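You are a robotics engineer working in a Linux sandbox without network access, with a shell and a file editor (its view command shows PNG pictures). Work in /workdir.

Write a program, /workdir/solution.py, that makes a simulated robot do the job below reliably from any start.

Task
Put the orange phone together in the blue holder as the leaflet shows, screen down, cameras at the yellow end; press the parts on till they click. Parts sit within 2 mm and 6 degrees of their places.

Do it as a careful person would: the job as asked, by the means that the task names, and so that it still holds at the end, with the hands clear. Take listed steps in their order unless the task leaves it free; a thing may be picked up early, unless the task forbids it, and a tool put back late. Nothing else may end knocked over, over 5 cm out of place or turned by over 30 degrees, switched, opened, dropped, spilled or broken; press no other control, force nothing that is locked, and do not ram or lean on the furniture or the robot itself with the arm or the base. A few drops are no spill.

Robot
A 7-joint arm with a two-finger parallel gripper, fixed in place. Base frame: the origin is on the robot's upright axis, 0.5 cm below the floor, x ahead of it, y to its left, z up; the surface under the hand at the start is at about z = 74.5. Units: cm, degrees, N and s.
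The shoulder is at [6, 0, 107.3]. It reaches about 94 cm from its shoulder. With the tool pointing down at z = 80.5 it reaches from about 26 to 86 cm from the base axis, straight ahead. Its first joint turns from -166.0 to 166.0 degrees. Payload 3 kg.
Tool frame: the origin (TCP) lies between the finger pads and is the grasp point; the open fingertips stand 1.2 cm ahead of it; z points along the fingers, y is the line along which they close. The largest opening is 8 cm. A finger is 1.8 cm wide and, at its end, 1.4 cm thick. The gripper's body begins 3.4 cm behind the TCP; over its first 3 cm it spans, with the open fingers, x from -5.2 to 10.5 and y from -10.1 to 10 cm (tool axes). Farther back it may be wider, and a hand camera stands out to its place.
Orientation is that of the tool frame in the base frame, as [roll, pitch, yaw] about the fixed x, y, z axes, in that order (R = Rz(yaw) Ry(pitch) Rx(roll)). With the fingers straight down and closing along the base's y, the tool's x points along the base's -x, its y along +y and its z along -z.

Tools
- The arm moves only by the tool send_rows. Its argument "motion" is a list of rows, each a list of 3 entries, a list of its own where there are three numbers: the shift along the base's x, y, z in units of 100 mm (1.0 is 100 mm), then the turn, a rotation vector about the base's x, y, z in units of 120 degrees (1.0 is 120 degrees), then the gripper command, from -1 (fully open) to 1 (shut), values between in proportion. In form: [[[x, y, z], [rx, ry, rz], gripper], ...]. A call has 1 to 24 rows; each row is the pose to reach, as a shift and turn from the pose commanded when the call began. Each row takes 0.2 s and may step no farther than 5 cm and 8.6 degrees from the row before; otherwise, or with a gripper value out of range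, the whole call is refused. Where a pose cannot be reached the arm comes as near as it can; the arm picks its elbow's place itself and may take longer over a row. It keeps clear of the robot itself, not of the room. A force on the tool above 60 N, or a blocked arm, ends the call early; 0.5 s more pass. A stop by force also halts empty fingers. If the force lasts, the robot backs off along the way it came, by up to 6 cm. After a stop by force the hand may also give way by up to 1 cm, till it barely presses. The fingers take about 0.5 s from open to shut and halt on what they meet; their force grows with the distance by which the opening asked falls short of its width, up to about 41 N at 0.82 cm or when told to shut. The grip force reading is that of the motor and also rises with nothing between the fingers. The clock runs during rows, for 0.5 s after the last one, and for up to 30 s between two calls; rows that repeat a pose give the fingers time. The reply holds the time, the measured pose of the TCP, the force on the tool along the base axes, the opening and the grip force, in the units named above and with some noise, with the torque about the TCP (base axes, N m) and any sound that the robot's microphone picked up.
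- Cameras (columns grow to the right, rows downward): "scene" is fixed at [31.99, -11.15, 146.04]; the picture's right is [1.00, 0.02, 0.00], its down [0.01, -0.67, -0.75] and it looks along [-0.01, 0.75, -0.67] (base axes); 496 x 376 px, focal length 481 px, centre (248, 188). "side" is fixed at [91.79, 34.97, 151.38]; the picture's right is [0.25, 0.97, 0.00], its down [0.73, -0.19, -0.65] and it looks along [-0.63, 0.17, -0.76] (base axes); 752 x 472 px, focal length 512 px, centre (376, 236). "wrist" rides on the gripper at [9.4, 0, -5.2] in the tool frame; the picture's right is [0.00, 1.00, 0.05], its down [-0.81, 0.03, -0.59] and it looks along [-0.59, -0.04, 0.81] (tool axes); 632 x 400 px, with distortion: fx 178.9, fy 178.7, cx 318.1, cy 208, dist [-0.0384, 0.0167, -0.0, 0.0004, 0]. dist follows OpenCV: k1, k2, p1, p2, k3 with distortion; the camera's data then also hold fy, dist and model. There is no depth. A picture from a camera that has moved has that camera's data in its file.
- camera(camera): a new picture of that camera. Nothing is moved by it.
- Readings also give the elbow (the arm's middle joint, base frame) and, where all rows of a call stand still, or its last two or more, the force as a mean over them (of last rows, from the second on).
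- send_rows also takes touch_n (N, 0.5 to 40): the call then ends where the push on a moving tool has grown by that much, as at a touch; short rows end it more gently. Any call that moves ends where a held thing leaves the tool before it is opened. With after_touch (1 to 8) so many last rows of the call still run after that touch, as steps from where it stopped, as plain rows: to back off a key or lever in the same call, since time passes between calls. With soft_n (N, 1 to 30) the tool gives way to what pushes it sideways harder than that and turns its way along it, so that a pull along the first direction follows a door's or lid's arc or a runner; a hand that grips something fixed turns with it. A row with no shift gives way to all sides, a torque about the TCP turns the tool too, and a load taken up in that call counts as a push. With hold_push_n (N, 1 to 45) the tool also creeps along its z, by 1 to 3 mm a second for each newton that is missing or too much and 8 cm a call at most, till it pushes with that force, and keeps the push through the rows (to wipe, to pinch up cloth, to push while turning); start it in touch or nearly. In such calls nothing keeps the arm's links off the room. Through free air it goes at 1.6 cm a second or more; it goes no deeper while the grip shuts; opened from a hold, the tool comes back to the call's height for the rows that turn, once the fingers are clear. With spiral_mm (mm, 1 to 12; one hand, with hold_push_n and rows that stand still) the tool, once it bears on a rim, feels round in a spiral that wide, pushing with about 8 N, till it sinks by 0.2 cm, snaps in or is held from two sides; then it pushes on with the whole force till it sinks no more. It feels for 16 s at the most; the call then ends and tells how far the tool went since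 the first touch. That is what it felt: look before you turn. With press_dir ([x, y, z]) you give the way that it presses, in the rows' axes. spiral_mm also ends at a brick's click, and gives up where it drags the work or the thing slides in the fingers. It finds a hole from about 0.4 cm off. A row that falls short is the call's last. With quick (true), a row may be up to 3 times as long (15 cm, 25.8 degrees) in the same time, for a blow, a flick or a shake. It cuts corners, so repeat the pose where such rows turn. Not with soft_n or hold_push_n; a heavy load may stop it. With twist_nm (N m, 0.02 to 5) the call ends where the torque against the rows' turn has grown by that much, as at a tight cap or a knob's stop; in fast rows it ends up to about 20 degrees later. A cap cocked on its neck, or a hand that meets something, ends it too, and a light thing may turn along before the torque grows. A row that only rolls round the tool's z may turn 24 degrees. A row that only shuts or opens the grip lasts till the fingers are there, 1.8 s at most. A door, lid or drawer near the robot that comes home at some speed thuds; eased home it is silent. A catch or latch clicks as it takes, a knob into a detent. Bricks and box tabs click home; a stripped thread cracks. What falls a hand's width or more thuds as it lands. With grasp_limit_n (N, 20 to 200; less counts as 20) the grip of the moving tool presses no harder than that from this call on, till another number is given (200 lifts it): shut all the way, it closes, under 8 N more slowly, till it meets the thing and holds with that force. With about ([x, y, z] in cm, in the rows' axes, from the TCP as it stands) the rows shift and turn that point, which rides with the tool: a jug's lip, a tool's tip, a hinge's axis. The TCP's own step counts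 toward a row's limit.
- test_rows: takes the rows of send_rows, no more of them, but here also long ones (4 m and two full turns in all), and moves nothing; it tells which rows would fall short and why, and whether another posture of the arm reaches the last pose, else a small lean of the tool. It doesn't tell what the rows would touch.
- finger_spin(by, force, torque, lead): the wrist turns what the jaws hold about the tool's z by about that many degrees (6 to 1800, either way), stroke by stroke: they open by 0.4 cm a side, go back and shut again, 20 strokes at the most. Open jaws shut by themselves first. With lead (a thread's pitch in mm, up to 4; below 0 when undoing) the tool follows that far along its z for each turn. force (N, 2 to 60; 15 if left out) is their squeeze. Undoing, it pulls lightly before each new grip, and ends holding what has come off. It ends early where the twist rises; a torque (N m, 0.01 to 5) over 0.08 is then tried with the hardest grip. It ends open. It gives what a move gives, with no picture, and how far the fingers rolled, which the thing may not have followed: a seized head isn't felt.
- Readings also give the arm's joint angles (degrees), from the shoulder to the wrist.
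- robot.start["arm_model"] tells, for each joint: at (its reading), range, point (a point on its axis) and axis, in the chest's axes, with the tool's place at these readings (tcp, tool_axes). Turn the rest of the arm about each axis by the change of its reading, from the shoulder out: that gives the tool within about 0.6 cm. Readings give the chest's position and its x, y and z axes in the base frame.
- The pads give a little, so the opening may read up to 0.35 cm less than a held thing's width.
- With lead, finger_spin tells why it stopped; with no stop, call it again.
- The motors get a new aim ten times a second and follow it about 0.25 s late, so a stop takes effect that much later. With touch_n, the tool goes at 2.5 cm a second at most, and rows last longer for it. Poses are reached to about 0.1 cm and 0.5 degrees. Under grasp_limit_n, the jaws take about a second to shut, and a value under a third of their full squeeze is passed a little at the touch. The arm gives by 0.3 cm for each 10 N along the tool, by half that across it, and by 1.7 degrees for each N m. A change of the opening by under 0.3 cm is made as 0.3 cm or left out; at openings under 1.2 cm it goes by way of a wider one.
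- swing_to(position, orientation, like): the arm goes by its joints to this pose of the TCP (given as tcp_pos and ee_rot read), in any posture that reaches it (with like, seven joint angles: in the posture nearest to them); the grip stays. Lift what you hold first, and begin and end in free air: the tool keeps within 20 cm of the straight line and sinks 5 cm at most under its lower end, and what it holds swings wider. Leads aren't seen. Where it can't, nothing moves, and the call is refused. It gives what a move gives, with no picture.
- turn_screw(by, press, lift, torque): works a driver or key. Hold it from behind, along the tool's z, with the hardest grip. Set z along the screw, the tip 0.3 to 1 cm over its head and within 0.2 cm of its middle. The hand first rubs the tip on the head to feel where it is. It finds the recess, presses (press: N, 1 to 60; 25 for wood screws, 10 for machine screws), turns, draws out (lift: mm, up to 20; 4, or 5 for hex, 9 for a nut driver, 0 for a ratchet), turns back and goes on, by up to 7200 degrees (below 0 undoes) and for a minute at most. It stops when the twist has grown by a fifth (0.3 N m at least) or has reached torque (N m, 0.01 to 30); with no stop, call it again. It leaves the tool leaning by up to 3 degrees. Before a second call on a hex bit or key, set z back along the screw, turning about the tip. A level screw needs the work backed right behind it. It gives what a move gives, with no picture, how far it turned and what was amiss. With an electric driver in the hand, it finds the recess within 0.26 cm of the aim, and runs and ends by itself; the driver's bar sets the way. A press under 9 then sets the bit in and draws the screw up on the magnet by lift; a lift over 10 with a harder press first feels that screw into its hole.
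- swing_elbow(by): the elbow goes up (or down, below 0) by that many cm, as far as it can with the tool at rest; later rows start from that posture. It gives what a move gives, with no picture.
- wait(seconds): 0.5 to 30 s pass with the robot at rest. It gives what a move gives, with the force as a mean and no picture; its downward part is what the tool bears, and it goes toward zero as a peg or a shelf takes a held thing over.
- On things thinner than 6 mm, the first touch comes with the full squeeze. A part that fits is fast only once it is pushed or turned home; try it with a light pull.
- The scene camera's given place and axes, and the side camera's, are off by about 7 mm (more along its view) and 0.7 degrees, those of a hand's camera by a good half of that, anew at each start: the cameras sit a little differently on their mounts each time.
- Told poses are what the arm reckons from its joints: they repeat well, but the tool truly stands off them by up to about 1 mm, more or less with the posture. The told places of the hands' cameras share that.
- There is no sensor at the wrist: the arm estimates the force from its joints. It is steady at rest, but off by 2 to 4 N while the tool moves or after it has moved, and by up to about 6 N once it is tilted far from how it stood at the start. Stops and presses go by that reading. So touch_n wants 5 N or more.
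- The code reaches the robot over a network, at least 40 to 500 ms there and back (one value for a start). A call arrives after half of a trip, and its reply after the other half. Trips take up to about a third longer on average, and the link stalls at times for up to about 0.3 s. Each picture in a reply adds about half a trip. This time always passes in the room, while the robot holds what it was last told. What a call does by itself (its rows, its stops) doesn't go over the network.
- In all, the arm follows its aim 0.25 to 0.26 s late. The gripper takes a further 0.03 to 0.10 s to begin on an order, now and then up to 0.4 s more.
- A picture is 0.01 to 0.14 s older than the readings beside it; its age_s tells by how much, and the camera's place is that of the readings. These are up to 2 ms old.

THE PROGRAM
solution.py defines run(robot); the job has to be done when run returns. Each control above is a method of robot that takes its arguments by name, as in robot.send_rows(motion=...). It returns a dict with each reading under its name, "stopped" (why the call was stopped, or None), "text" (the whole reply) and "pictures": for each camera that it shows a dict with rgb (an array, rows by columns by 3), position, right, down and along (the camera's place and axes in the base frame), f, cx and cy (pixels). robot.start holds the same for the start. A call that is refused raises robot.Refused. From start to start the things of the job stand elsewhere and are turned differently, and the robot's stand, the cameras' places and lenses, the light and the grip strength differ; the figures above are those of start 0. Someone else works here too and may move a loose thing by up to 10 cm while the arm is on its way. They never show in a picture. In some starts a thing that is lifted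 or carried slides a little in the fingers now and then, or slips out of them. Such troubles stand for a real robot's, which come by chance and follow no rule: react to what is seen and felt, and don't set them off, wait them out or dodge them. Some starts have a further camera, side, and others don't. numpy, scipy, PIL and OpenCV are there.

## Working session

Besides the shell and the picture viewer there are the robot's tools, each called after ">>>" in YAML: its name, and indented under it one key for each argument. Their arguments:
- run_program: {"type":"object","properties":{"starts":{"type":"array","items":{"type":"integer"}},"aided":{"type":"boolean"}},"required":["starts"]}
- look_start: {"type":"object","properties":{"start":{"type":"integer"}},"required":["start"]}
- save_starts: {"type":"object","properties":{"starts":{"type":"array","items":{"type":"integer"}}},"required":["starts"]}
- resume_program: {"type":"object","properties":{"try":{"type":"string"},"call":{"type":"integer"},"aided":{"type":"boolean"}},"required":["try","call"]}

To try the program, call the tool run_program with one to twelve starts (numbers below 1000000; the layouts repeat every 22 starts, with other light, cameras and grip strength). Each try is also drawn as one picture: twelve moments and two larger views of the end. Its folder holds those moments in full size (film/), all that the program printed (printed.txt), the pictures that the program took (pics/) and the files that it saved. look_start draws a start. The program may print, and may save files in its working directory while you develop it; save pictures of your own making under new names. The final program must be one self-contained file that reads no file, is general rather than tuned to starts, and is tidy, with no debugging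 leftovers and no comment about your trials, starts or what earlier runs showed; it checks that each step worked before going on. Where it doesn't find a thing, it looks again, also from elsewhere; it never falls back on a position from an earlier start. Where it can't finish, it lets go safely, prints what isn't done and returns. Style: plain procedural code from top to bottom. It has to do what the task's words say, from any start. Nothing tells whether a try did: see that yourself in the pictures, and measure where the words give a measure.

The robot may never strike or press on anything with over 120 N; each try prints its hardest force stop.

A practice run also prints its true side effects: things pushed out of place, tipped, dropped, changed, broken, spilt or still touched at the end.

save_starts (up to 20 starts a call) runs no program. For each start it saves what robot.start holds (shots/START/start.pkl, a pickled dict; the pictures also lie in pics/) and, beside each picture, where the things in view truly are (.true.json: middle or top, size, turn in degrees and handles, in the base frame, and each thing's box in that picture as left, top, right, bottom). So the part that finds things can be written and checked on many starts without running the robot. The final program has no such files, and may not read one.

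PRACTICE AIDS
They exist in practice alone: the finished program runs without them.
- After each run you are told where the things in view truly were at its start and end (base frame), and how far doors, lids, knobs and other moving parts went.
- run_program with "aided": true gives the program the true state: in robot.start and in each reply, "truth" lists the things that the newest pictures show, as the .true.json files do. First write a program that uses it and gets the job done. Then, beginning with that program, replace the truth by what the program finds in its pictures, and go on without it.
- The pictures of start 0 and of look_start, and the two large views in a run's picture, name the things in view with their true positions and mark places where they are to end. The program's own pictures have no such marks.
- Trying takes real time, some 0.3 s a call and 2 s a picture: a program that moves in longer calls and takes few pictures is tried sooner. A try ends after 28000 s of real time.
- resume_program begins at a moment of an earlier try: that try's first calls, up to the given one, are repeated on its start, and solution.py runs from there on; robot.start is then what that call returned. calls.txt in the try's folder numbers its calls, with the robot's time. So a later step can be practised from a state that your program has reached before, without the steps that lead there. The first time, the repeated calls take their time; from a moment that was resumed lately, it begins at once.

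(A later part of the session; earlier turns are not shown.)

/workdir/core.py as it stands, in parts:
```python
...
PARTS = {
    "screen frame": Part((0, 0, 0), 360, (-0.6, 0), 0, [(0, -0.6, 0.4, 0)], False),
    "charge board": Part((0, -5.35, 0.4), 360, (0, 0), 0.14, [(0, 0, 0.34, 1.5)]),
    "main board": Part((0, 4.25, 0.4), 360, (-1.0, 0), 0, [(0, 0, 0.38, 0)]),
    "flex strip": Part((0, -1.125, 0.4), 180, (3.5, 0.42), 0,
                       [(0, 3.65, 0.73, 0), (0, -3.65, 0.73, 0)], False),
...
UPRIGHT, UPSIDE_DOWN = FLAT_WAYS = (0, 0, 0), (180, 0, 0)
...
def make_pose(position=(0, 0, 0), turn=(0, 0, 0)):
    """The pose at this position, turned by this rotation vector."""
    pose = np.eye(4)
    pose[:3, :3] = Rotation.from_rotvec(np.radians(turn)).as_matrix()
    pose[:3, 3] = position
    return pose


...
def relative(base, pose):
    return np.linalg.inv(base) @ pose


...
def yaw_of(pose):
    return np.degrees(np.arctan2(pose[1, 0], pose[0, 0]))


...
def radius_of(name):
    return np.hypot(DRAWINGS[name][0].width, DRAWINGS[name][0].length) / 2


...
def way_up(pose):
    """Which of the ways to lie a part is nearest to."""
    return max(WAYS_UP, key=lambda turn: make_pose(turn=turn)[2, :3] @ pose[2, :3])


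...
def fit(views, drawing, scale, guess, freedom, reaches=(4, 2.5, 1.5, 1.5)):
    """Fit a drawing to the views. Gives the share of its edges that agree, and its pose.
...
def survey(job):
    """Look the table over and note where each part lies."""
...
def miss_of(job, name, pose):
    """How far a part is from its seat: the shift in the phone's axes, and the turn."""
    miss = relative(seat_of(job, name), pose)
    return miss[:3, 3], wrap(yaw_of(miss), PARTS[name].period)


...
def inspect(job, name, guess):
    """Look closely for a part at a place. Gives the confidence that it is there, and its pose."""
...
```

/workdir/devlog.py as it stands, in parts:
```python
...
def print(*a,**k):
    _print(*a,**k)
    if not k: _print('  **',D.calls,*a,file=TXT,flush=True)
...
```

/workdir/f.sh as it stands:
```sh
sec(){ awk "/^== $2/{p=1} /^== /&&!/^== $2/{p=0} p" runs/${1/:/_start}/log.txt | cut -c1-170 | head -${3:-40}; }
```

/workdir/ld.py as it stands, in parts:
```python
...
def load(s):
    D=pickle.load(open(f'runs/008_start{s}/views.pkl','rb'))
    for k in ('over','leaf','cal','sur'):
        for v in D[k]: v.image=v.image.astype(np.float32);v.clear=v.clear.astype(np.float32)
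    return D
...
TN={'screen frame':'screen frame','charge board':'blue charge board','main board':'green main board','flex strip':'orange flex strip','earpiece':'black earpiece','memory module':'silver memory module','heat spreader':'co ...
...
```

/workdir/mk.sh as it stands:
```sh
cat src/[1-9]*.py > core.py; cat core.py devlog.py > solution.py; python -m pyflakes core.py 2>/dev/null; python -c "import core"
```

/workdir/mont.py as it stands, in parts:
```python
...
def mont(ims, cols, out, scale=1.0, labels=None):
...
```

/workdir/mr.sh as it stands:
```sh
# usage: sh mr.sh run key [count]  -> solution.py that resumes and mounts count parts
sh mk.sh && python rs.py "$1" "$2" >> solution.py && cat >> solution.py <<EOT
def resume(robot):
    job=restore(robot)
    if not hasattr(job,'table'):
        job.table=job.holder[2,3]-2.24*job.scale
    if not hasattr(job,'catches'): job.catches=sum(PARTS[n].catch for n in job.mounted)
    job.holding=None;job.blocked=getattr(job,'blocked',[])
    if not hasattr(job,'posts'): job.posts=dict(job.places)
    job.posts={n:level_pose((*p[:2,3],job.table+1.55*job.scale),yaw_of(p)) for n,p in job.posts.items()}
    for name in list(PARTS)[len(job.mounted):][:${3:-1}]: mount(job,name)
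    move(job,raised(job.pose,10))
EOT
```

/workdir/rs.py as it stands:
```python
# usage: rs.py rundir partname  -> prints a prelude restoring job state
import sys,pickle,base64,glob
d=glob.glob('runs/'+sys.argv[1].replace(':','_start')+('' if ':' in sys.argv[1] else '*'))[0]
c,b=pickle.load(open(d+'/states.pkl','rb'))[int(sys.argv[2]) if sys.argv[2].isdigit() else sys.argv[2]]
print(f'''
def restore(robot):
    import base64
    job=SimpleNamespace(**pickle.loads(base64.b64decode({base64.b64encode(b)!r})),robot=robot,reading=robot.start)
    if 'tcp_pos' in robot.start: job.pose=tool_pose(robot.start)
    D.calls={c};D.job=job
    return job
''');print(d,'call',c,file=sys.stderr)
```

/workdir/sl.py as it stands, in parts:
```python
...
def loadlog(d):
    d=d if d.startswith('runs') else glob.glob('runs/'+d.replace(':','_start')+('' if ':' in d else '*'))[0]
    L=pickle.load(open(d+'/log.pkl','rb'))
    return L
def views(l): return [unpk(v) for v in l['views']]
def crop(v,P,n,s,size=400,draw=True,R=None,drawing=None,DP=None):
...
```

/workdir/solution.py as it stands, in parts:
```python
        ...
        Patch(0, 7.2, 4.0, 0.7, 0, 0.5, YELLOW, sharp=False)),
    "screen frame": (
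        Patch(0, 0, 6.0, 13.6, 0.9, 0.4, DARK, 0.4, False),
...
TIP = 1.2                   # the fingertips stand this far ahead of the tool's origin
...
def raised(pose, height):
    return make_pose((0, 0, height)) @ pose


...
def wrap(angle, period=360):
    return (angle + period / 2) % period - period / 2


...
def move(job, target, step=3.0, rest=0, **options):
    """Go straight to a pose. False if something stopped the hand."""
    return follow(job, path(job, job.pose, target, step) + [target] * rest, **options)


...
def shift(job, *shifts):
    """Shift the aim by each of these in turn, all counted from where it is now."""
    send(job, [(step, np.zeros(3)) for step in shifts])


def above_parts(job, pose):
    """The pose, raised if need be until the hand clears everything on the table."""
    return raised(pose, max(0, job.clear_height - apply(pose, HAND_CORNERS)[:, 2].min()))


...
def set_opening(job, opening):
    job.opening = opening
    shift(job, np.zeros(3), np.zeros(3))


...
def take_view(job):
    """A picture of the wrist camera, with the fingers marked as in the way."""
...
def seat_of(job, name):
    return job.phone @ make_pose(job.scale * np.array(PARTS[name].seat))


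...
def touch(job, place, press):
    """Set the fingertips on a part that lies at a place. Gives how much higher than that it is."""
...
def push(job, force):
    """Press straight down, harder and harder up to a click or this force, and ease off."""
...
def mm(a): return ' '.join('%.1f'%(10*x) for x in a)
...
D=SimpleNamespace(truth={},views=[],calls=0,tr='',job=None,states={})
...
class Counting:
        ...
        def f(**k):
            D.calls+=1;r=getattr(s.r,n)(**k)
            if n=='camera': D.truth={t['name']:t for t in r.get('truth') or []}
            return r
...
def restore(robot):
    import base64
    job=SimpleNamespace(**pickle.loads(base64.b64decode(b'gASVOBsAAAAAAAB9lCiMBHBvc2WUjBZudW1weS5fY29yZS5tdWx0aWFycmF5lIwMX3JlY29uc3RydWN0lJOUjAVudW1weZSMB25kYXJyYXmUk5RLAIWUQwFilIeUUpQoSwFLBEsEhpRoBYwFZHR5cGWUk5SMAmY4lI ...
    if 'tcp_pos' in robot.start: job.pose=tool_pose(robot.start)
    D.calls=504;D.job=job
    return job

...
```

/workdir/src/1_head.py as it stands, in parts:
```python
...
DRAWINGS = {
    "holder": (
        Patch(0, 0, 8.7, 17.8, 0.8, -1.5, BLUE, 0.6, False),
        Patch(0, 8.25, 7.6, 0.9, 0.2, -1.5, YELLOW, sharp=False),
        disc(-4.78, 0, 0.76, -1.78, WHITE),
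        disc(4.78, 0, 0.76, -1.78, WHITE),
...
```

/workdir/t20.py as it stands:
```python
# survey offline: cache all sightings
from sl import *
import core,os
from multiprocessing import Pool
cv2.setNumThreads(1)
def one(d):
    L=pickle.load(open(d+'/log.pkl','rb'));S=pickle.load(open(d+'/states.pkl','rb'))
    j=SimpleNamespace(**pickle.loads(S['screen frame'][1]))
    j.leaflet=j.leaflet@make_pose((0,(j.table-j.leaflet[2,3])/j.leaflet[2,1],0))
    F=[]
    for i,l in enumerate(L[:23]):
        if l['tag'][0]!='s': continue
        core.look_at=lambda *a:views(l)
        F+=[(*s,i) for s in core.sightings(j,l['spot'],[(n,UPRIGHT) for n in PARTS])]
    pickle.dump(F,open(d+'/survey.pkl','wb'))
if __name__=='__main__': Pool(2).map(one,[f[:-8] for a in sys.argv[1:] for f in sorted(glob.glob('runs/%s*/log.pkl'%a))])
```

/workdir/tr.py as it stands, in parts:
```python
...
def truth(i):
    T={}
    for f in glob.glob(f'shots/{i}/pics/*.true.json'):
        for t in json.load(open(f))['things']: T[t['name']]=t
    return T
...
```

```bash
cd /workdir && . ./f.sh; sec 035:51 flex; grep -n -A8 '"flex strip"' src/1_head.py; cat > t24.py <<'E'
from sl import *
cv2.setNumThreads(1)
n='flex strip'
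for d in sorted(glob.glob('runs/%s*/log.pkl'%sys.argv[1])):
    o=d[14:16]
    for i,l in enumerate(pickle.load(open(d,'rb'))):
        if l['tag'][0]=='p' and n in l['mounted'] and 'battery' not in l['mounted']:
            T=l['phone']@make_pose(l['scale']*np.array(PARTS[n].seat));V=views(l)
            q,P=max((fit(V,DRAWINGS[n],l['scale'],T@make_pose((x,0,0)),(.2,.2,.03,1,3,3)) for x in (-.25,0,.25)),key=first);r=relative(T,P)
            o+=' %s%d %.1f,%.1f,%.0f'%(l['name'][:3],i,*(10*r[:2,3]),yaw_of(r))+('?' if q<.5 else '')
            if l['name']=='battery': break
    print(o)
E
python t24.py 035
```

```text
== flex strip call 196 t 351.5
  phone 34 0.4 -0.8 0.05 share 0.68
  loc 35  U0.96/0.78 D0.76/0.67 y0.63/0.47 (52.98 43.49 76.21) -78.0 tilt 0  
  take 209 off 0.5 -0.0 0.3 open 1.16/1.17 lean 0 wrist -29
  hand 36  | 0.99 y0.0 r3.7 | 0.82 y-0.2 r3.6 (36.28 59.30 78.84) -41.2 
  letgo 218 0.3 0.2 0.8 [1.1, 2.7, 1.0]
   gf [(1.67, 0.0), (1.67, 0.1)]
  touch 222 -0.7 lean 0
  push 226  7/1:-0.9 11/0:-1.0 13/1:-1.0 1/2:-0.8 | xy 0.5 -0.1
  touch 230 -0.8 lean 0
  push 234  8/1:-0.9 11/2:-0.9 15/-0:-1.0 3/2:-0.8 | xy 0.2 -0.2
  loc 37  U0.88/0.76 D0.44/0.34 y0.39/0.22 (36.39 59.36 77.40) -41.4 tilt 0 miss 0.5 1.1 -0.2 0.0 
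79:    "flex strip": (
80-        Patch(0, 0, 1.1, 6.0, 0, 0.06, AMBER),
81-        Patch(0, 3.2, 1.1, 0.5, 0, 0.7, AMBER, sharp=False),
82-        Patch(0, -3.2, 1.1, 0.5, 0, 0.7, AMBER, sharp=False),
83-        Patch(0, 3.65, 1.24, 0.5, 0, 0.72, STEEL, 0.3),
84-        Patch(0, -3.65, 1.24, 0.5, 0, 0.72, STEEL, 0.3)),
85-    "earpiece": (
86-        Patch(0, 0, 1.5, 0.9, 0, 0.42, BLACK, 0.42),
87-        Patch(0, 0, 1.22, 0.58, 0.24, 0.44, WHITE),
46 ear39 -0.1,0.6,-0 mem42 -0.1,1.3,-0 mem45 0.0,1.3,-1 hea46 0.1,1.2,-1 hea49 0.0,1.3,-1 hea50 0.0,1.3,-1 lar51 0.3,0.1,-0 lar54 0.3,0.1,-0 sma55 0.0,0.7,-1 sma58 0.2,0.0,-0 lou59 -0.1,-0.2,-0 lou62 -0.1,-0.1,-0 vib63 -0.2,0.2,-0 vib65 -0.2,0.0,-0 vib68 -0.2,-0.2,-0 bat69 0.1,1.5,0
48 ear38 -0.1,-0.1,0 mem41 0.0,-0.1,0 mem44 -0.1,0.4,-0 hea45 -0.1,-0.1,-0 hea48 -0.1,-0.1,-0 lar49 -0.0,0.0,-0 sma52 -0.2,-0.2,0 sma55 -0.1,-0.3,0 lou56 -0.0,-0.3,0 lou59 -0.2,-0.2,-0 vib60 -0.2,-0.1,-0 vib63 -0.1,0.1,-0 bat64 -0.0,0.7,-0
50 ear38 -0.4,0.9,-0 mem41 0.0,0.0,-0 mem44 -0.0,0.1,-1 hea45 -0.1,-0.1,-1 hea48 -0.1,1.3,-1 lar49 -0.3,0.0,-0 lar52 -0.3,0.0,-0 sma53 -0.3,0.2,-0? sma56 -0.2,-0.1,-0 lou57 -0.1,-0.1,0 lou60 -0.2,0.2,0 vib61 -0.1,-0.4,-0 vib64 -0.2,-0.3,-0 bat65 0.0,1.2,0
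51 ear38 0.3,-0.3,0 mem41 -0.1,1.4,-0 mem44 -0.1,1.2,-0 hea45 -0.1,1.2,-0 hea48 -0.1,1.3,-0 lar49 -0.2,0.1,-0 lar52 -0.1,0.4,-0 sma53 -0.2,0.0,-0 sma56 -0.1,0.0,-0 lou57 0.1,0.2,0 lou60 0.0,0.3,0 vib61 -0.0,0.2,-0 vib64 -0.0,0.2,0 bat65 0.0,1.5,0
54 ear39 0.1,0.6,-0 mem42 0.2,1.2,-0 mem44 0.1,1.1,0 mem47 0.1,0.7,-0 hea48 -0.0,0.4,-0 hea50 -0.0,0.5,-0 hea53 0.0,-0.2,-0 lar54 0.0,-0.1,-0 lar57 0.0,-0.0,0 sma58 0.0,0.0,0 sma61 0.0,-0.0,0 lou62 -0.0,-0.1,1 lou65 -0.1,0.1,0 vib66 -0.0,-0.4,0 bat69 -0.0,0.5,0
56 ear40 3.3,0.5,0 ear43 0.4,0.6,1 mem44 0.5,1.1,1 mem47 0.5,1.2,1 hea48 0.6,1.0,0 hea51 -0.0,0.9,-0 hea52 -0.1,0.8,-0 lar53 0.1,0.5,-0 lar56 -0.1,0.9,-0 sma57 -0.0,0.7,0 sma60 -0.0,0.8,0 lou61 -0.0,0.4,0 lou64 -0.1,0.1,0 vib65 -0.2,0.0,-0 vib68 -0.0,0.8,0 bat69 -0.2,1.3,-0
58 ear38 -0.1,0.1,0 ear41 0.0,0.2,-0 mem42 0.0,1.2,-1 mem45 -0.0,0.8,-0 hea46 -0.0,0.2,-0 hea49 0.0,0.9,-0 lar50 0.4,0.1,-0 lar59 0.2,-0.0,-0 sma62 0.3,0.2,-0 sma65 0.2,0.0,-0 lou66 0.0,0.8,0 lou69 0.2,0.3,-0 vib70 0.4,-0.1,0 vib73 0.3,1.6,0 bat74 0.3,0.9,-0
63 ear38 -0.3,-0.2,0 ear41 -0.0,0.3,0 mem42 0.1,0.9,-0 mem45 0.0,1.0,-0 hea46 -3.2,0.5,-0 hea49 0.1,0.9,-0 lar50 0.3,-0.0,-0 lar53 0.0,-0.2,-0 sma54 -0.0,0.0,0 sma57 -0.0,0.0,0 lou58 -0.1,0.1,0 lou61 -0.1,0.1,0 vib62 -0.0,-0.1,0 vib65 0.2,2.4,0 bat66 0.0,1.2,-0
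64 ear38 0.0,0.4,0 ear41 0.0,0.3,0 mem42 0.1,1.1,0 mem45 -0.0,1.0,0 hea46 -0.0,-0.2,-0 hea49 -0.1,1.2,-0 hea50 -0.1,1.2,-0 lar51 -0.2,-0.0,0 lar54 -0.2,0.9,-0 sma55 -0.1,0.7,0 sma58 -0.2,0.8,0 sma59 -0.1,0.8,0 lou60 -0.3,0.1,0 lou63 -0.3,0.7,-0 vib64 -0.2,0.1,-0 vib67 -0.1,0.0,0 bat68 -0.1,1.7,0
```

```bash
cd /workdir && cat > t25.py <<'E'
from sl import *
L=loadlog('035:51');ims=[];lab=[]
for i in (65,68,69,71,72,75):
    l=L[i];v=views(l)[0];T=l['phone']@make_pose(l['scale']*np.array(PARTS['flex strip'].seat))
    ims.append(crop(v,T,'flex strip',l['scale'],420,R=4.5));lab.append(str(i))
mont(ims,3,'v/a.png',1,lab)
E
python t25.py
```

```text
(no output)
```

View /workdir/v/a.png

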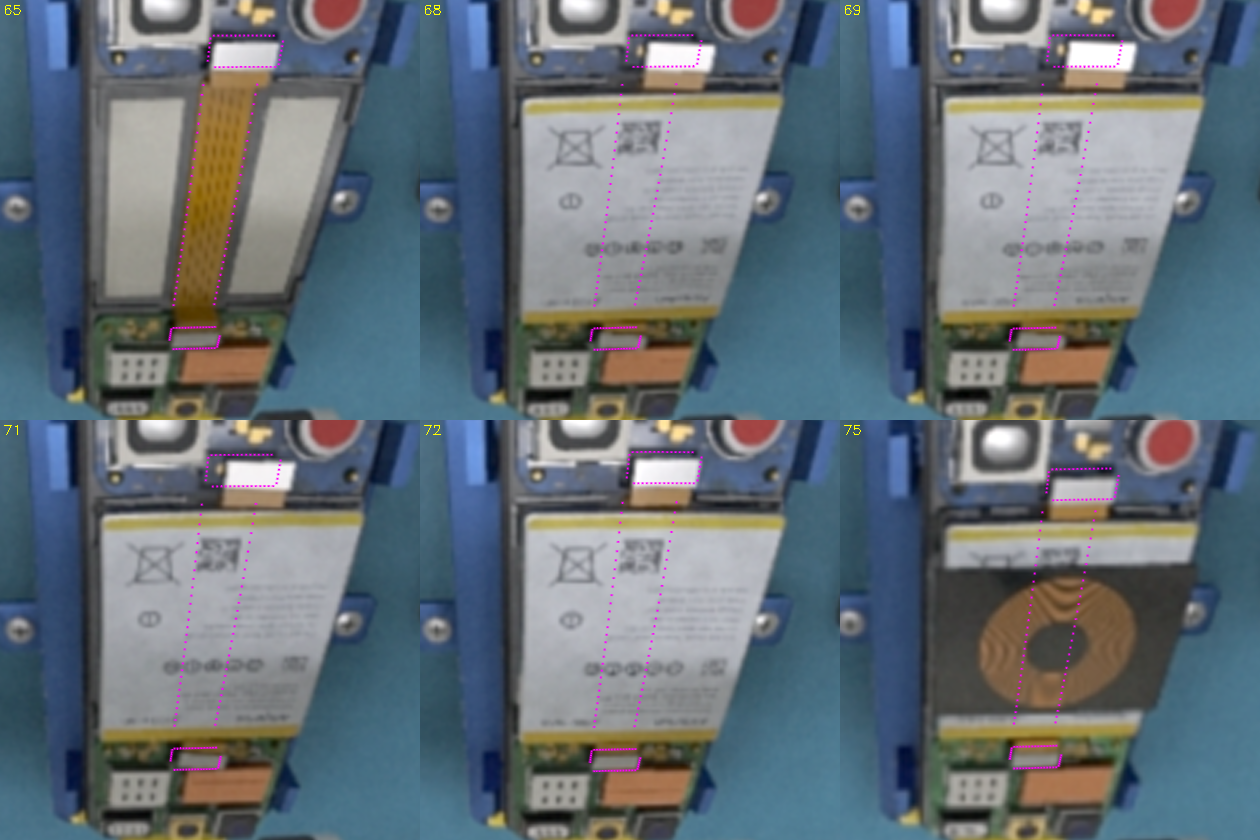

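```bash
cd /workdir && . ./f.sh; sec 035:56 flex; sec 035:56 earp | head -9; sec 035:63 memory;  cat > t25.py <<'E'
from sl import *
ims=[];lab=[]
for r,I in (('035:56',(39,40,43)),('035:63',(45,46,49))):
  L=loadlog(r)
  for i in I:
    l=L[i];v=views(l)[0];T=l['phone']@make_pose(l['scale']*np.array(PARTS['flex strip'].seat))
    ims.append(crop(v,T@make_pose((0,2,0)),'flex strip',l['scale'],420,R=4.5,DP=T));lab.append(r+' '+str(i))
mont(ims,3,'v/a.png',1,lab)
E
python t25.py
```

```text
== flex strip call 221 t 398.9
  phone 36 0.1 0.3 0.10 share 0.69
  loc 37  U0.97/0.78 D0.74/0.64 y0.80/0.56 (50.24 55.41 75.08) -75.1 tilt 0  
  take 234 off -0.6 0.1 0.1 open 1.07/1.08 lean 0 wrist -35
  hand 38  | 0.79 y0.1 r2.7 | 0.77 y-0.5 r2.6 (30.22 66.54 77.48) -33.4 
  letgo 246 -0.5 0.0 0.6 [0.5, 0.0, 6.4]
   gf [(1.59, 0.1), (1.59, 0.0)]
  touch 250 0.7 lean 0
  push 254  6/2:0.5 9/1:0.4 13/1:0.2 2/1:0.7 | xy -0.1 -0.2
  touch 258 1.5 lean 0
  push 262  7/1:1.3 10/0:1.1 13/0:1.0 2/1:1.5 | xy -0.4 -0.2
  loc 39  U1.02/0.75 D0.46/0.36 y0.38/0.21 U~0.66/0.71 D~0.46/0.37 (30.26 66.45 76.09) -32.5 tilt 0 miss 0.1 -0.2 0.8 0.8 
== earpiece call 267 t 460.0
  phone 40 -0.5 0.5 -0.12 share 0.65
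  loc 41  U1.61/0.92 D0.38/0.28 x0.51/0.34 y0.67/0.57 (57.03 51.93 75.02) 81.4 tilt 0  
  take 280 off -0.3 0.4 -0.2 open 1.33/1.47 lean 0 wrist -54
  hand 42  | 0.91 y1.1 r0.6 | 0.74 y-0.2 r0.8 (35.17 71.14 77.15) -33.0 
  letgo 290 -0.3 0.6 -0.2 [1.1, -0.2, 4.6]
   gf [(1.92, 0.0), (1.92, 0.1)]
  phone 43 0.5 -0.2 0.04 share 0.62
  seat earpiece: 1.52/0.86 -0.1 -0.6 1.4 0.9
== memory module call 283 t 494.8
  phone 42 -0.2 -0.6 0.04 share 0.66
  loc 43  U1.45/0.75 D0.33/0.23 x0.51/0.41 y0.46/0.49 U~1.44/0.74 D~0.32/0.23 (64.06 3.39 75.71) -50.3 tilt 0  
  take 296 off -0.8 0.5 -0.1 open 1.34/1.48 lean 0 wrist 36
  hand 44  | 0.77 y-0.0 r0.2 | 0.94 y-0.5 r-0.4 (65.50 34.90 77.99) -75.0 
  letgo 302 -0.3 0.0 0.9 [-0.5, 0.5, 5.8]
   gf [(1.94, 0.1), (1.94, 0.0)]
  phone 45 0.1 0.0 -0.02 share 0.56
  seat memory module: 1.43/0.74 -0.2 0.0 0.6 0.4
  touch 311 0.9 lean 0
    ! 313 ['heard: snap'] (65.65 34.91 78.29) -165.0
  push 314  9/0:0.5 15/1:-0.6 1/-1:0.5 | xy 0.1 0.5
```

View /workdir/v/a.png

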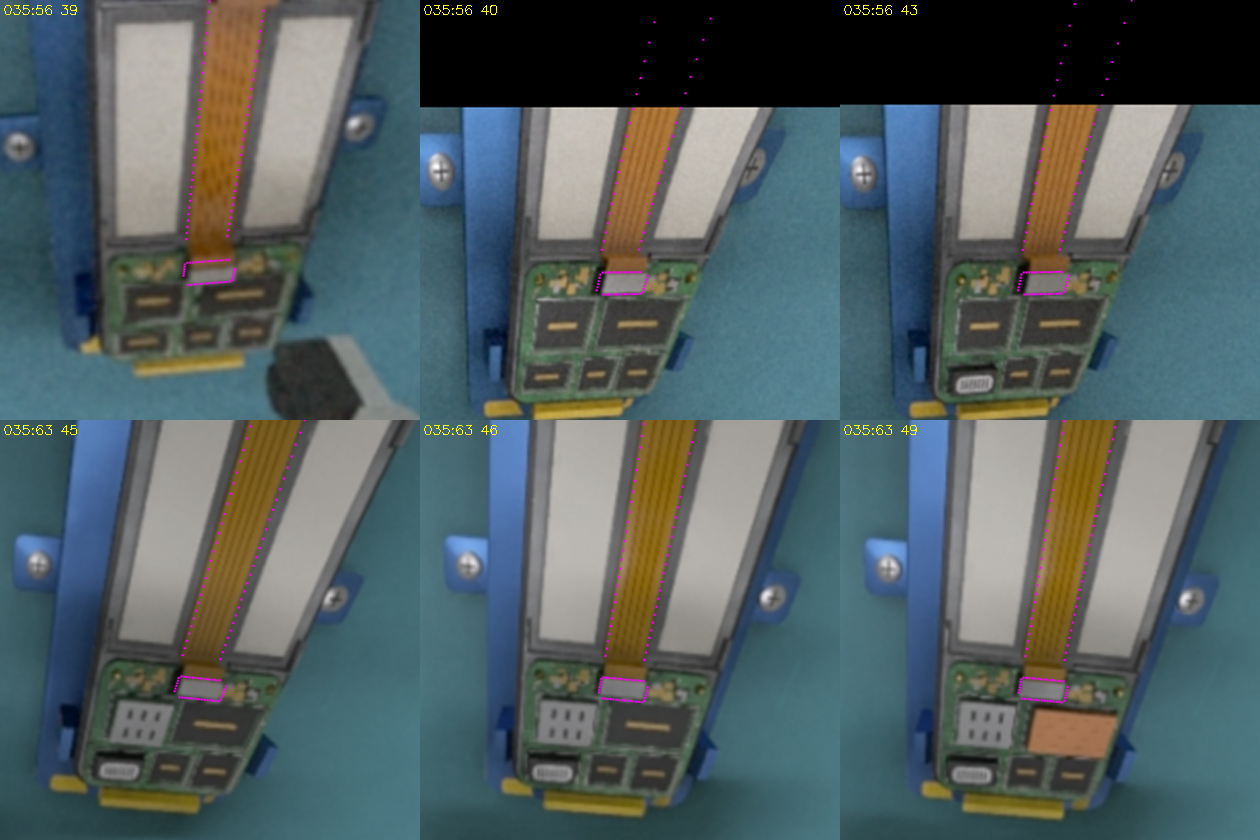

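```bash
cd /workdir && sed -n 515,526p runs/035_start51/calls.txt | tr '\n' ';'; cat > show.py <<'E'
def show(job,tag,names=('flex strip','battery')):
    take_view(job);f=D.truth.get('screen frame');o=tag
    if f: o+=' F%s %s %.0f'%(f['centre'],f['foot_top_z'],f['tilt'])
    for n in names:
        t=[t for m,t in D.truth.items() if all(w in m for w in n.split())]
        if t and f:
            t=t[0];m=(np.subtract(t['centre'],f['centre'])@job.phone[:3,:3]-job.scale*np.array(PARTS[n].seat))[:2]
            o+=' | %s %s z%s %.0f/%.0f'%(n[:5],mm(m),mm(np.subtract(t['foot_top_z'],f['foot_top_z'][0]+job.scale*PARTS[n].seat[2])),wrap(t['yaw']-f['yaw'],PARTS[n].period),t['tilt'])
    print(o,job.reading['contact_force'][2],job.catches)
E
python - <<'E'
from sl import *
for r in ('030:30',):
  for i,l in enumerate(loadlog(r)):
    T=l['truth'];n='flex strip'
    if n in l['mounted'] and TN[n] in T and 'screen frame' in T and l['tag'][0]=='p':
        t=T[TN[n]];f=T['screen frame'];print(i,l['tag'][:8],((np.subtract(t['centre'],f['centre'])@l['phone'][:3,:3]-l['scale']*np.array(PARTS[n].seat))[:2]*10).round(1),t['tilt'],end='; ')
E
sh mr.sh 035:51 battery; cat show.py >> solution.py; cat >> solution.py <<'E'
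def resume(robot):
    job=restore(robot);job.opening=4.3;show(job,'start')
    z=seat_of(job,'battery')[2,3]+job.scale*.08+TIP
    for h in (.7,.4,.25,.15,.08,0,-.08,-.16,-.25):
        for k in range(1): shift(job,(0,0,z+h-job.pose[2,3]),(0,0,z+h-job.pose[2,3]))
        show(job,'%.2f'%(job.pose[2,3]-z))
    set_opening(job,6.6);show(job,'open')
    move(job,raised(job.pose,2),step=.7);show(job,'up')
E
```

```text
515 788.8 s send_rows;516 790.1 s send_rows;517 790.3 s camera;518 795.2 s send_rows;519 796.3 s send_rows;520 796.5 s camera;521 797.8 s send_rows;522 799.1 s send_rows;523 800.6 s send_rows;524 801.9 s send_rows;525 803.5 s send_rows;526 804.8 s send_rows;36 p earpie [0.4 0.7] 0; 39 p memory [-0.4  1.4] 0; 42 p heat s [0.3 0.7] 0; 45 p large  [0.3 0.7] 0; 95 p small  [0.3 0.7] 0; 98 p loudsp [0.3 0.7] 0; 103 p vibrat [0.3 0.7] 0; 106 p batter [-0.4  1.4] 0; 109 p chargi [0.3 0.7] 0; 112 p back s [-0.4  1.4] 0; 114 p back s [-0.4  1.4] 0; 117 p finger [-0.4 -0.1] 0; 124 p lens c [0.3 0.7] 0; runs/035_start51 call 504
```

>>> resume_program:
  try: "035_start51"
  call: 518
  aided: true

```text
start 51: the program ran to its end; ended at 813 s after 23 calls; force stops 1, the hardest at 60 N; side effects: the hand isn't clear of ph battery; picture: runs/037_start51/film.png
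truly, at the start (base frame, cm): screen frame middle [23.5, 60.3, 76.7], turned 138.0 degrees; orange flex strip middle [52.8, 43.4, 76.6], turned -78.0 degrees; green main board middle [56.9, 51.4, 76.4], turned 70.0 degrees; blue charge board middle [46.4, 49.2, 76.5], turned 136.0 degrees; black earpiece middle [60.2, 38.9, 76.4], turned 85.0 degrees; silver memory module middle [61.2, 33.0, 76.4], turned -78.0 degrees; copper heat spreader middle [62.1, 27.0, 76.3], turned 107.0 degrees; large black camera middle [50.7, 24.8, 76.5], turned -75.0 degrees; small gold camera middle [55.4, 31.8, 76.5], turned -78.0 degrees; round vibration motor middle [56.7, 25.8, 76.4], turned -78.0 degrees; white loudspeaker middle [48.2, 36.4, 76.4], turned -78.0 degrees; yellow-edged battery middle [16.1, 70.8, 76.6], turned -31.0 degrees; charging coil middle [11.0, 61.9, 76.5], turned 139.0 degrees; orange back shell middle [3.8, 70.8, 76.7], turned -33.0 degrees; lens cover middle [49.0, 30.3, 76.4], turned 119.0 degrees; round fingerprint reader middle [53.9, 37.7, 76.4], turned -69.0 degrees
truly, at the end (base frame, cm): screen frame middle [37.1, 60.2, 77.4], turned -41.0 degrees; orange flex strip middle [36.3, 59.4, 77.7], turned -41.0 degrees; green main board middle [40.1, 63.6, 77.5], turned -41.0 degrees; blue charge board middle [33.3, 56.0, 77.6], turned -42.0 degrees; black earpiece middle [42.2, 63.5, 77.9], turned 139.0 degrees; silver memory module middle [40.8, 62.3, 77.8], turned -42.0 degrees; copper heat spreader middle [38.8, 64.0, 77.8], turned 138.0 degrees; large black camera middle [39.5, 65.8, 77.9], turned -42.0 degrees; small gold camera middle [40.8, 64.7, 77.9], turned -41.0 degrees; round vibration motor middle [31.9, 56.8, 77.8], turned -52.0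 degrees; white loudspeaker middle [34.3, 54.7, 77.9], turned -41.0 degrees; yellow-edged battery middle [36.3, 59.8, 78.0], turned -46.0 degrees; charging coil middle [11.0, 61.9, 76.5], turned 139.0 degrees; orange back shell middle [3.8, 70.8, 76.7], turned -33.0 degrees; lens cover middle [49.0, 30.3, 76.4], turned 119.0 degrees; round fingerprint reader middle [53.9, 37.7, 76.4], turned -69.0 degrees
start F[37.1, 60.2, 77.4] [76.9, 77.8] 0 | flex  -0.7 0.7 z-0.3 7.7 0/0 | batte -5.4 4.3 z15.7 22.7 0/0 -1.2 9
0.75 F[37.1, 60.2, 77.4] [76.9, 77.8] 0 | flex  -0.7 0.7 z-0.3 7.7 0/0 | batte -5.4 4.3 z8.7 15.7 0/0 -0.6 9
0.37 F[37.1, 60.2, 77.4] [76.9, 77.8] 0 | flex  -0.7 0.7 z-0.3 7.7 0/0 | batte -5.4 4.3 z5.7 11.7 0/0 1.0 9
0.32 F[37.1, 60.2, 77.4] [76.9, 77.8] 0 | flex  -0.0 -0.0 z-0.3 7.7 0/0 | batte -5.4 4.3 z4.7 11.7 0/0 3.0 9
0.32 F[37.1, 60.2, 77.4] [76.9, 77.8] 0 | flex  -0.7 0.7 z-0.3 7.7 0/0 | batte -6.1 5.0 z4.7 11.7 0/0 5.9 9
0.30 F[37.1, 60.2, 77.4] [76.9, 77.8] 0 | flex  -0.7 0.7 z-0.3 7.7 0/0 | batte -6.1 5.0 z4.7 11.7 0/1 8.3 9
0.26 F[37.1, 60.3, 77.3] [76.9, 77.8] 0 | flex  -0.0 -0.0 z-0.3 7.7 0/0 | batte -5.4 4.3 z3.7 10.7 0/1 12.4 9
0.23 F[37.1, 60.3, 77.3] [76.9, 77.8] 0 | flex  -0.0 -0.0 z-0.3 7.7 0/0 | batte -6.1 5.0 z3.7 10.7 0/1 19.9 9
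0.19 F[37.1, 60.3, 77.3] [76.9, 77.8] 0 | flex  -0.7 0.7 z-1.3 7.7 0/0 | batte -6.1 5.0 z2.7 10.7 0/2 28.2 9
0.14 F[37.1, 60.3, 77.3] [76.9, 77.8] 0 | flex  -0.7 0.7 z-1.3 7.7 0/1 | batte -6.1 5.0 z1.7 10.7 0/3 32.8 9
open F[37.1, 60.3, 77.4] [76.9, 77.8] 0 | flex  -0.0 -0.0 z-0.3 7.7 0/0 | batte -11.1 4.6 z1.7 11.7 0/3 -1.2 9
up F[37.1, 60.2, 77.4] [76.9, 77.8] 0 | flex  -0.7 0.7 z-0.3 7.7 0/0 | batte -3.3 3.5 z-0.3 12.7 -5/5 -0.9 9
```

```bash
cd /workdir && sh mr.sh 035:51 battery; cat show.py >> solution.py; cat >> solution.py <<'E'
def resume(robot):
    job=restore(robot);job.opening=4.3;print(robot.start['text'][:300]);show(job,'start')
    set_opening(job,6.64);show(job,'open')
    move(job,above_parts(job,raised(job.pose,1)),step=.7);show(job,'up')
    for k in range(3): shift(job,*np.zeros((6,3)));show(job,'wait')
E
```

```text
runs/035_start51 call 504
```

>>> resume_program:
  try: "035_start51"
  call: 523
  aided: true

```text
start 51: the program ran to its end; ended at 811 s after 11 calls; force stops 0; side effects: the hand isn't clear of ph battery; picture: runs/038_start51/film.png
truly, at the start (base frame, cm): screen frame middle [23.5, 60.3, 76.7], turned 138.0 degrees; orange flex strip middle [52.8, 43.4, 76.6], turned -78.0 degrees; green main board middle [56.9, 51.4, 76.4], turned 70.0 degrees; blue charge board middle [46.4, 49.2, 76.5], turned 136.0 degrees; black earpiece middle [60.2, 38.9, 76.4], turned 85.0 degrees; silver memory module middle [61.2, 33.0, 76.4], turned -78.0 degrees; copper heat spreader middle [62.1, 27.0, 76.3], turned 107.0 degrees; large black camera middle [50.7, 24.8, 76.5], turned -75.0 degrees; small gold camera middle [55.4, 31.8, 76.5], turned -78.0 degrees; round vibration motor middle [56.7,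 25.8, 76.4], turned -78.0 degrees; white loudspeaker middle [48.2, 36.4, 76.4], turned -78.0 degrees; yellow-edged battery middle [16.1, 70.8, 76.6], turned -31.0 degrees; charging coil middle [11.0, 61.9, 76.5], turned 139.0 degrees; orange back shell middle [3.8, 70.8, 76.7], turned -33.0 degrees; lens cover middle [49.0, 30.3, 76.4], turned 119.0 degrees; round fingerprint reader middle [53.9, 37.7, 76.4], turned -69.0 degrees
truly, at the end (base frame, cm): screen frame middle [37.0, 60.2, 77.4], turned -41.0 degrees; orange flex strip middle [36.2, 59.4, 77.8], turned -43.0 degrees; green main board middle [40.0, 63.6, 77.5], turned -41.0 degrees; blue charge board middle [33.3, 55.9, 77.6], turned -41.0 degrees; black earpiece middle [42.2, 63.4, 77.9], turned 139.0 degrees; silver memory module middle [40.8, 62.2, 77.8], turned -42.0 degrees; copper heat spreader middle [38.8, 64.0, 77.8], turned 139.0 degrees; large black camera middle [39.5, 65.8, 77.9], turned -41.0 degrees; small gold camera middle [40.7, 64.7, 77.9], turned -41.0 degrees; round vibration motor middle [31.9, 56.8, 77.8], turned -52.0 degrees; white loudspeaker middle [34.3, 54.6, 77.9], turned -41.0 degrees; yellow-edged battery middle [36.3, 59.3, 77.8], turned -42.0 degrees; charging coil middle [11.0, 61.9, 76.5], turned 139.0 degrees; orange back shell middle [3.8, 70.8, 76.7], turned -33.0 degrees; lens cover middle [49.0, 30.3, 76.4], turned 119.0 degrees; round fingerprint reader middle [53.9, 37.7, 76.4], turned -69.0 degrees
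t: 800.6
tcp_pos: [36.32, 59.36, 78.7]
ee_rot: [179.7, 0.0, -131.4]
contact_force: [0.0, 1.9, 1.1]
moment: [-0.32, 0.09, -0.05]
opening: 5.43
grasp_force: 58.1
joint angles: [61.8, 43.4, 1.2, 98.6, -1.0, 37.9, 14.8]
elbow: [18.99, 24.5, 124.6]
joints allow a turn about the tool's z of: [130.0, -250.
start F[37.1, 60.2, 77.4] [76.9, 77.8] 0 | flex  0.6 -0.8 z-0.3 7.7 0/0 | batte -0.0 -0.3 z0.7 6.7 -1/0 1.1 9
open F[37.0, 60.2, 77.4] [76.9, 77.8] 0 | flex  -0.7 0.7 z-0.3 8.7 -2/4 | batte 0.7 0.4 z0.7 6.7 -1/0 0.5 9
up F[37.0, 60.2, 77.4] [76.9, 77.8] 0 | flex  -0.7 0.7 z-0.3 8.7 -2/4 | batte 0.7 0.4 z0.7 6.7 -1/0 -1.4 9
wait F[37.0, 60.2, 77.4] [76.9, 77.8] 0 | flex  -0.7 0.7 z-0.3 8.7 -2/4 | batte 0.7 0.4 z0.7 6.7 -1/0 -1.9 9
wait F[37.0, 60.2, 77.4] [76.9, 77.8] 0 | flex  -0.7 0.7 z-0.3 8.7 -2/4 | batte 0.7 0.4 z0.7 6.7 -1/0 -1.8 9
wait F[37.0, 60.2, 77.4] [76.9, 77.8] 0 | flex  -0.7 0.7 z-0.3 8.7 -2/4 | batte 0.7 0.4 z0.7 6.7 -1/0 -2.1 9
```

```bash
cd /workdir && sh mr.sh 035:51 battery; cat show.py >> solution.py; cat >> solution.py <<'E'
def resume(robot):
    job=restore(robot);job.opening=0;show(job,'start');n='flex strip'
    for f in (12,25,45):
        for press in PARTS[n].presses:
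            h=touch(job,seat_of(job,n),press);push(job,f);print(mm([h]),D.tr);move(job,above_parts(job,job.pose),step=.7);show(job,' %d'%f)
    n='battery';h=touch(job,seat_of(job,n),PARTS[n].presses[0]);push(job,48);print(mm([h]),D.tr);move(job,raised(job.pose,5),step=.7);show(job,' end')
E
```

```text
runs/035_start51 call 504
```

>>> resume_program:
  try: "035_start51"
  call: 566
  aided: true

```text
start 51: the program ran to its end; ended at 947 s after 74 calls; force stops 0; side effects: none; picture: runs/039_start51/film.png
truly, at the start (base frame, cm): screen frame middle [23.5, 60.3, 76.7], turned 138.0 degrees; orange flex strip middle [52.8, 43.4, 76.6], turned -78.0 degrees; green main board middle [56.9, 51.4, 76.4], turned 70.0 degrees; blue charge board middle [46.4, 49.2, 76.5], turned 136.0 degrees; black earpiece middle [60.2, 38.9, 76.4], turned 85.0 degrees; silver memory module middle [61.2, 33.0, 76.4], turned -78.0 degrees; copper heat spreader middle [62.1, 27.0, 76.3], turned 107.0 degrees; large black camera middle [50.7, 24.8, 76.5], turned -75.0 degrees; small gold camera middle [55.4, 31.8, 76.5], turned -78.0 degrees; round vibration motor middle [56.7, 25.8, 76.4], turned -78.0 degrees; white loudspeaker middle [48.2, 36.4, 76.4], turned -78.0 degrees; yellow-edged battery middle [16.1, 70.8, 76.6], turned -31.0 degrees; charging coil middle [11.0, 61.9, 76.5], turned 139.0 degrees; orange back shell middle [3.8, 70.8, 76.7], turned -33.0 degrees; lens cover middle [49.0, 30.3, 76.4], turned 119.0 degrees; round fingerprint reader middle [53.9, 37.7, 76.4], turned -69.0 degrees
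truly, at the end (base frame, cm): screen frame middle [37.1, 60.2, 77.4], turned -41.0 degrees; orange flex strip middle [36.3, 59.3, 77.7], turned -41.0 degrees; green main board middle [40.1, 63.6, 77.5], turned -41.0 degrees; blue charge board middle [33.3, 55.9, 77.6], turned -42.0 degrees; black earpiece middle [42.2, 63.4, 77.9], turned 139.0 degrees; silver memory module middle [40.8, 62.2, 77.8], turned -42.0 degrees; copper heat spreader middle [38.8, 64.0, 77.8], turned 138.0 degrees; large black camera middle [39.5, 65.8, 77.9], turned -42.0 degrees; small gold camera middle [40.8, 64.7, 77.9], turned -41.0 degrees; round vibration motor middle [31.9, 56.8, 77.8], turned -52.0 degrees; white loudspeaker middle [34.3, 54.6, 77.9], turned -41.0 degrees; yellow-edged battery middle [36.3, 59.3, 77.7], turned -42.0 degrees; charging coil middle [11.0, 61.9, 76.5], turned 139.0 degrees; orange back shell middle [3.8, 70.8, 76.7], turned -33.0 degrees; lens cover middle [49.0, 30.3, 76.4], turned 119.0 degrees; round fingerprint reader middle [53.9, 37.7, 76.4], turned -69.0 degrees
start F[37.1, 60.2, 77.4] [76.9, 77.8] 0 | flex  -2.9 0.1 z-0.3 8.7 -1/6 | batte -0.0 -0.3 z0.7 6.7 0/0 -2.7 9
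0.3  8/0:-0.2 9/0:-0.2 12/1:-0.3 18/-3:-0.4 2/1:0.3
 12 F[37.1, 60.2, 77.4] [76.9, 77.8] 0 | flex  -2.1 0.8 z-0.3 8.7 -1/6 | batte -0.0 -0.3 z0.7 6.7 0/0 -1.1 9
0.6  8/2:0.2 12/0:0.1 1/3:0.6
 12 F[37.1, 60.2, 77.4] [76.9, 77.8] 0 | flex  -1.4 0.1 z-0.3 8.7 -1/5 | batte -0.0 -0.3 z0.7 6.7 0/0 -0.6 9
0.3  8/1:-0.1 16/-1:-0.2 20/1:-0.7 1/1:-0.4
 25 F[37.1, 60.2, 77.4] [76.9, 77.8] 0 | flex  -0.0 -0.0 z-0.3 7.7 0/0 | batte -0.0 -0.3 z0.7 6.7 0/0 -2.0 10
0.1  10/2:-0.2 18/4:-0.6 22/2:-0.4 26/-0:-0.4 0/3:-0.1
 25 F[37.1, 60.2, 77.4] [76.9, 77.8] 0 | flex  -0.0 -0.0 z-0.3 7.7 0/0 | batte -0.0 -0.3 z0.7 6.7 -1/0 -2.0 10
-0.7  8/1:-0.9 16/-2:-1.0 23/0:-1.1 32/-2:-1.1 37/2:-1.2 43/-2:-1.2 44/0:-1.2 47/0:-1.2 1/3:-0.7
 45 F[37.1, 60.2, 77.4] [76.9, 77.8] 0 | flex  -0.0 -0.0 z-0.3 7.7 0/0 | batte -0.0 -0.3 z0.7 6.7 -1/0 -2.5 10
-0.0  11/2:-0.3 19/3:-0.5 28/2:-0.4 37/0:-0.5 41/2:-0.5 45/0:-0.6 48/1:-0.6 2/2:-0.1
 45 F[37.1, 60.2, 77.4] [76.9, 77.8] 0 | flex  -0.0 -0.0 z-0.3 7.7 0/0 | batte -0.0 -0.3 z0.7 6.7 -1/0 -2.0 10
0.1  8/3:-0.1 17/1:-0.4 26/2:-1.1 0/3:-0.3
 end F[37.1, 60.2, 77.4] [76.9, 77.8] 0 | flex  -0.0 -0.0 z-0.3 7.7 0/0 | batte -0.0 -0.3 z-0.3 5.7 -1/0 -3.0 11
```

```bash
cd /workdir && ls runs/*/survey.pkl | wc -l; cat /tmp/t20.log; pgrep -f t20.py; cat > t26.py <<'E'
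from sl import *
import core
cv2.setNumThreads(1)
n='flex strip'
for d in sorted(glob.glob('runs/03[05]*/log.pkl')):
    S=pickle.load(open(d[:-7]+'states.pkl','rb'));j=SimpleNamespace(**pickle.loads(S['battery'][1]))
    l=[l for l in pickle.load(open(d,'rb')) if l['tag']=='p battery'][0];j.phone=l['phone']
    core.look_closely=lambda *a:views(l)
    c,P=core.inspect(j,n,seat_of(j,n));m,t=miss_of(j,n,P);print(d[14:16],'%.2f'%c,(10*m).round(1),round(t,1),way_up(P)==UPRIGHT,end='; ')
E
python t26.py
```

```text
17
27 0.81 [-0.2  1.4 -0.7] -0.0 True; 30 0.78 [ 0.2  1.5 -0.6] -0.1 True; 33 0.75 [-0.1  0.4 -0.6] -0.2 True; 38 0.81 [ 0.3  1.5 -0.3] -0.2 True; 39 0.78 [-0.4  1.  -1.8] -0.3 True; 40 0.83 [-0.3  0.9 -0.3] -0.1 True; 43 0.74 [-0.2 -0.9 -0.7] -0.2 True; 45 0.77 [ 0.2  0.1 -0.7] -0.1 True; 46 0.75 [ 0.1 -0.9 -0.5] 0.2 True; 48 0.80 [-0.   0.8 -0.5] -0.1 True; 50 0.74 [-0.  -0.8 -0.5] 0.2 True; 51 0.78 [ 0.  -0.9 -0.6] 0.2 True; 54 0.75 [-0.  -0.7 -0.2] 0.3 True; 56 0.78 [-0.2  1.4 -0.5] -0.1 True; 58 0.81 [ 0.3  1.  -0.5] -0.1 True; 63 0.81 [ 0.1  0.5 -1.2] -0.5 True; 64 0.71 [-0.1  0.8 -0.7] 0.2 True; 
```

```bash
cd /workdir && grep -c '  sight' runs/03[05]*/log.txt | tr '\n' ' '; cat > t27.py <<'E'
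from sl import *
R={}
for f in sorted(glob.glob('runs/*/survey.pkl')):
    d=f[:-10];j=SimpleNamespace(**pickle.loads(pickle.load(open(d+'states.pkl','rb'))['screen frame'][1]))
    T={n:p[:2,3] for n,p in j.posts.items()}
    if d.endswith('035_start58/'): T['large camera']=np.array((51.8,62.4));T['fingerprint reader']=np.array((52.5,49.7))
    R[d[14:-1]]=j,T,pickle.load(open(f,'rb'))
if __name__=='__main__':
  print()
  for n in PARTS:
    rows=[]
    for k,(j,T,F) in R.items():
        t=[c for c,m,P,i in F if m==n and np.linalg.norm(P[:2,3]-T[n])<1]
        b=max([c for c,m,P,i in F if m==n and np.linalg.norm(P[:2,3]-T[n])>=1],default=0)
        free=max([c for c,m,P,i in F if m==n and all(np.linalg.norm(P[:2,3]-T[o])>radius_of(o)*.8+.5 for o in PARTS)],default=0)
        r=max([(c,m) for c,m,P,i in F if m!=n and np.linalg.norm(P[:2,3]-T[n])<1.3],default=(0,''))
        rows.append((max(t),len(t),max(t)-b,max(t)-free,max(t)-r[0],r[1]))
    a=np.array([r[:5] for r in rows]);print(n.ljust(19),'true %.2f..%.2f n>=%d'%(a[:,0].min(),a[:,0].max(),a[:,1].min()),'vs elsewhere',np.sort(a[:,2])[:2].round(2),'free',np.sort(a[:,3])[:2].round(2),'vs rival',np.sort(a[:,4])[:2].round(2),rows[a[:,4].argmin()][5])
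E
python t27.py
```

```text
runs/030_start27/log.txt:0 runs/030_start29/log.txt:0 runs/030_start30/log.txt:21 runs/030_start33/log.txt:0 runs/030_start36/log.txt:0 runs/030_start38/log.txt:0 runs/030_start39/log.txt:0 runs/030_start40/log.txt:0 runs/030_start43/log.txt:0 runs/030_start45/log.txt:0 runs/035_start46/log.txt:1 runs/035_start48/log.txt:0 runs/035_start50/log.txt:0 runs/035_start51/log.txt:0 runs/035_start54/log.txt:0 runs/035_start56/log.txt:0 runs/035_start58/log.txt:5 runs/035_start63/log.txt:0 runs/035_start64/log.txt:0 
screen frame        true 0.79..0.88 n>=2 vs elsewhere [0.26 0.26] free [0.44 0.45] vs rival [0.26 0.26] fingerprint reader
charge board        true 0.66..0.81 n>=1 vs elsewhere [0.15 0.18] free [0.16 0.18] vs rival [0.05 0.11] earpiece
main board          true 0.65..0.79 n>=1 vs elsewhere [0.35 0.35] free [0.35 0.36] vs rival [0.   0.03] fingerprint reader
flex strip          true 0.81..0.88 n>=2 vs elsewhere [0.17 0.2 ] free [0.26 0.31] vs rival [0.13 0.22] heat spreader
earpiece            true 0.75..0.92 n>=1 vs elsewhere [0.15 0.15] free [0.15 0.16] vs rival [0.23 0.31] fingerprint reader
memory module       true 0.48..0.81 n>=1 vs elsewhere [0.01 0.1 ] free [0.12 0.16] vs rival [-0.05  0.02] fingerprint reader
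heat spreader       true 0.83..0.93 n>=1 vs elsewhere [0.05 0.06] free [0.14 0.18] vs rival [0.21 0.21] vibration motorTraceback (most recent call last):
  File "/workdir/t27.py", line 17, in <module>
    rows.append((max(t),len(t),max(t)-b,max(t)-free,max(t)-r[0],r[1]))
                 ~~~^^^
ValueError: max() iterable argument is empty
```

```bash
cd /workdir && sed -i 's/        b=max(/        if not t: print("none",k,n);t=[0]\n        b=max(/' t27.py && python t27.py | tail -12
```

```text
memory module       true 0.48..0.81 n>=1 vs elsewhere [0.01 0.1 ] free [0.12 0.16] vs rival [-0.05  0.02] fingerprint reader
heat spreader       true 0.83..0.93 n>=1 vs elsewhere [0.05 0.06] free [0.14 0.18] vs rival [0.21 0.21] vibration motor
none 30 large camera
large camera        true 0.00..0.83 n>=1 vs elsewhere [-0.58  0.11] free [-0.44  0.19] vs rival [-0.14 -0.14] fingerprint reader
small camera        true 0.69..0.86 n>=2 vs elsewhere [0.07 0.1 ] free [0.2  0.22] vs rival [-0.04 -0.  ] vibration motor
loudspeaker         true 0.63..0.92 n>=1 vs elsewhere [-0.08  0.14] free [-0.08  0.23] vs rival [0.05 0.13] large camera
vibration motor     true 0.83..0.95 n>=1 vs elsewhere [0.04 0.07] free [0.19 0.23] vs rival [0.36 0.4 ] small camera
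battery             true 0.78..0.90 n>=1 vs elsewhere [0.27 0.29] free [0.29 0.29] vs rival [0.28 0.33] charge board
charging coil       true 0.86..0.94 n>=1 vs elsewhere [0.41 0.42] free [0.56 0.56] vs rival [0.26 0.26] heat spreader
back shell          true 0.82..0.92 n>=1 vs elsewhere [0.19 0.24] free [0.4  0.45] vs rival [0.19 0.48] flex strip
fingerprint reader  true 0.70..0.94 n>=1 vs elsewhere [-0.08  0.02] free [0.02 0.13] vs rival [0.17 0.24] loudspeaker
lens cover          true 0.59..0.88 n>=2 vs elsewhere [0.22 0.27] free [0.28 0.35] vs rival [0.07 0.12] earpiece
```

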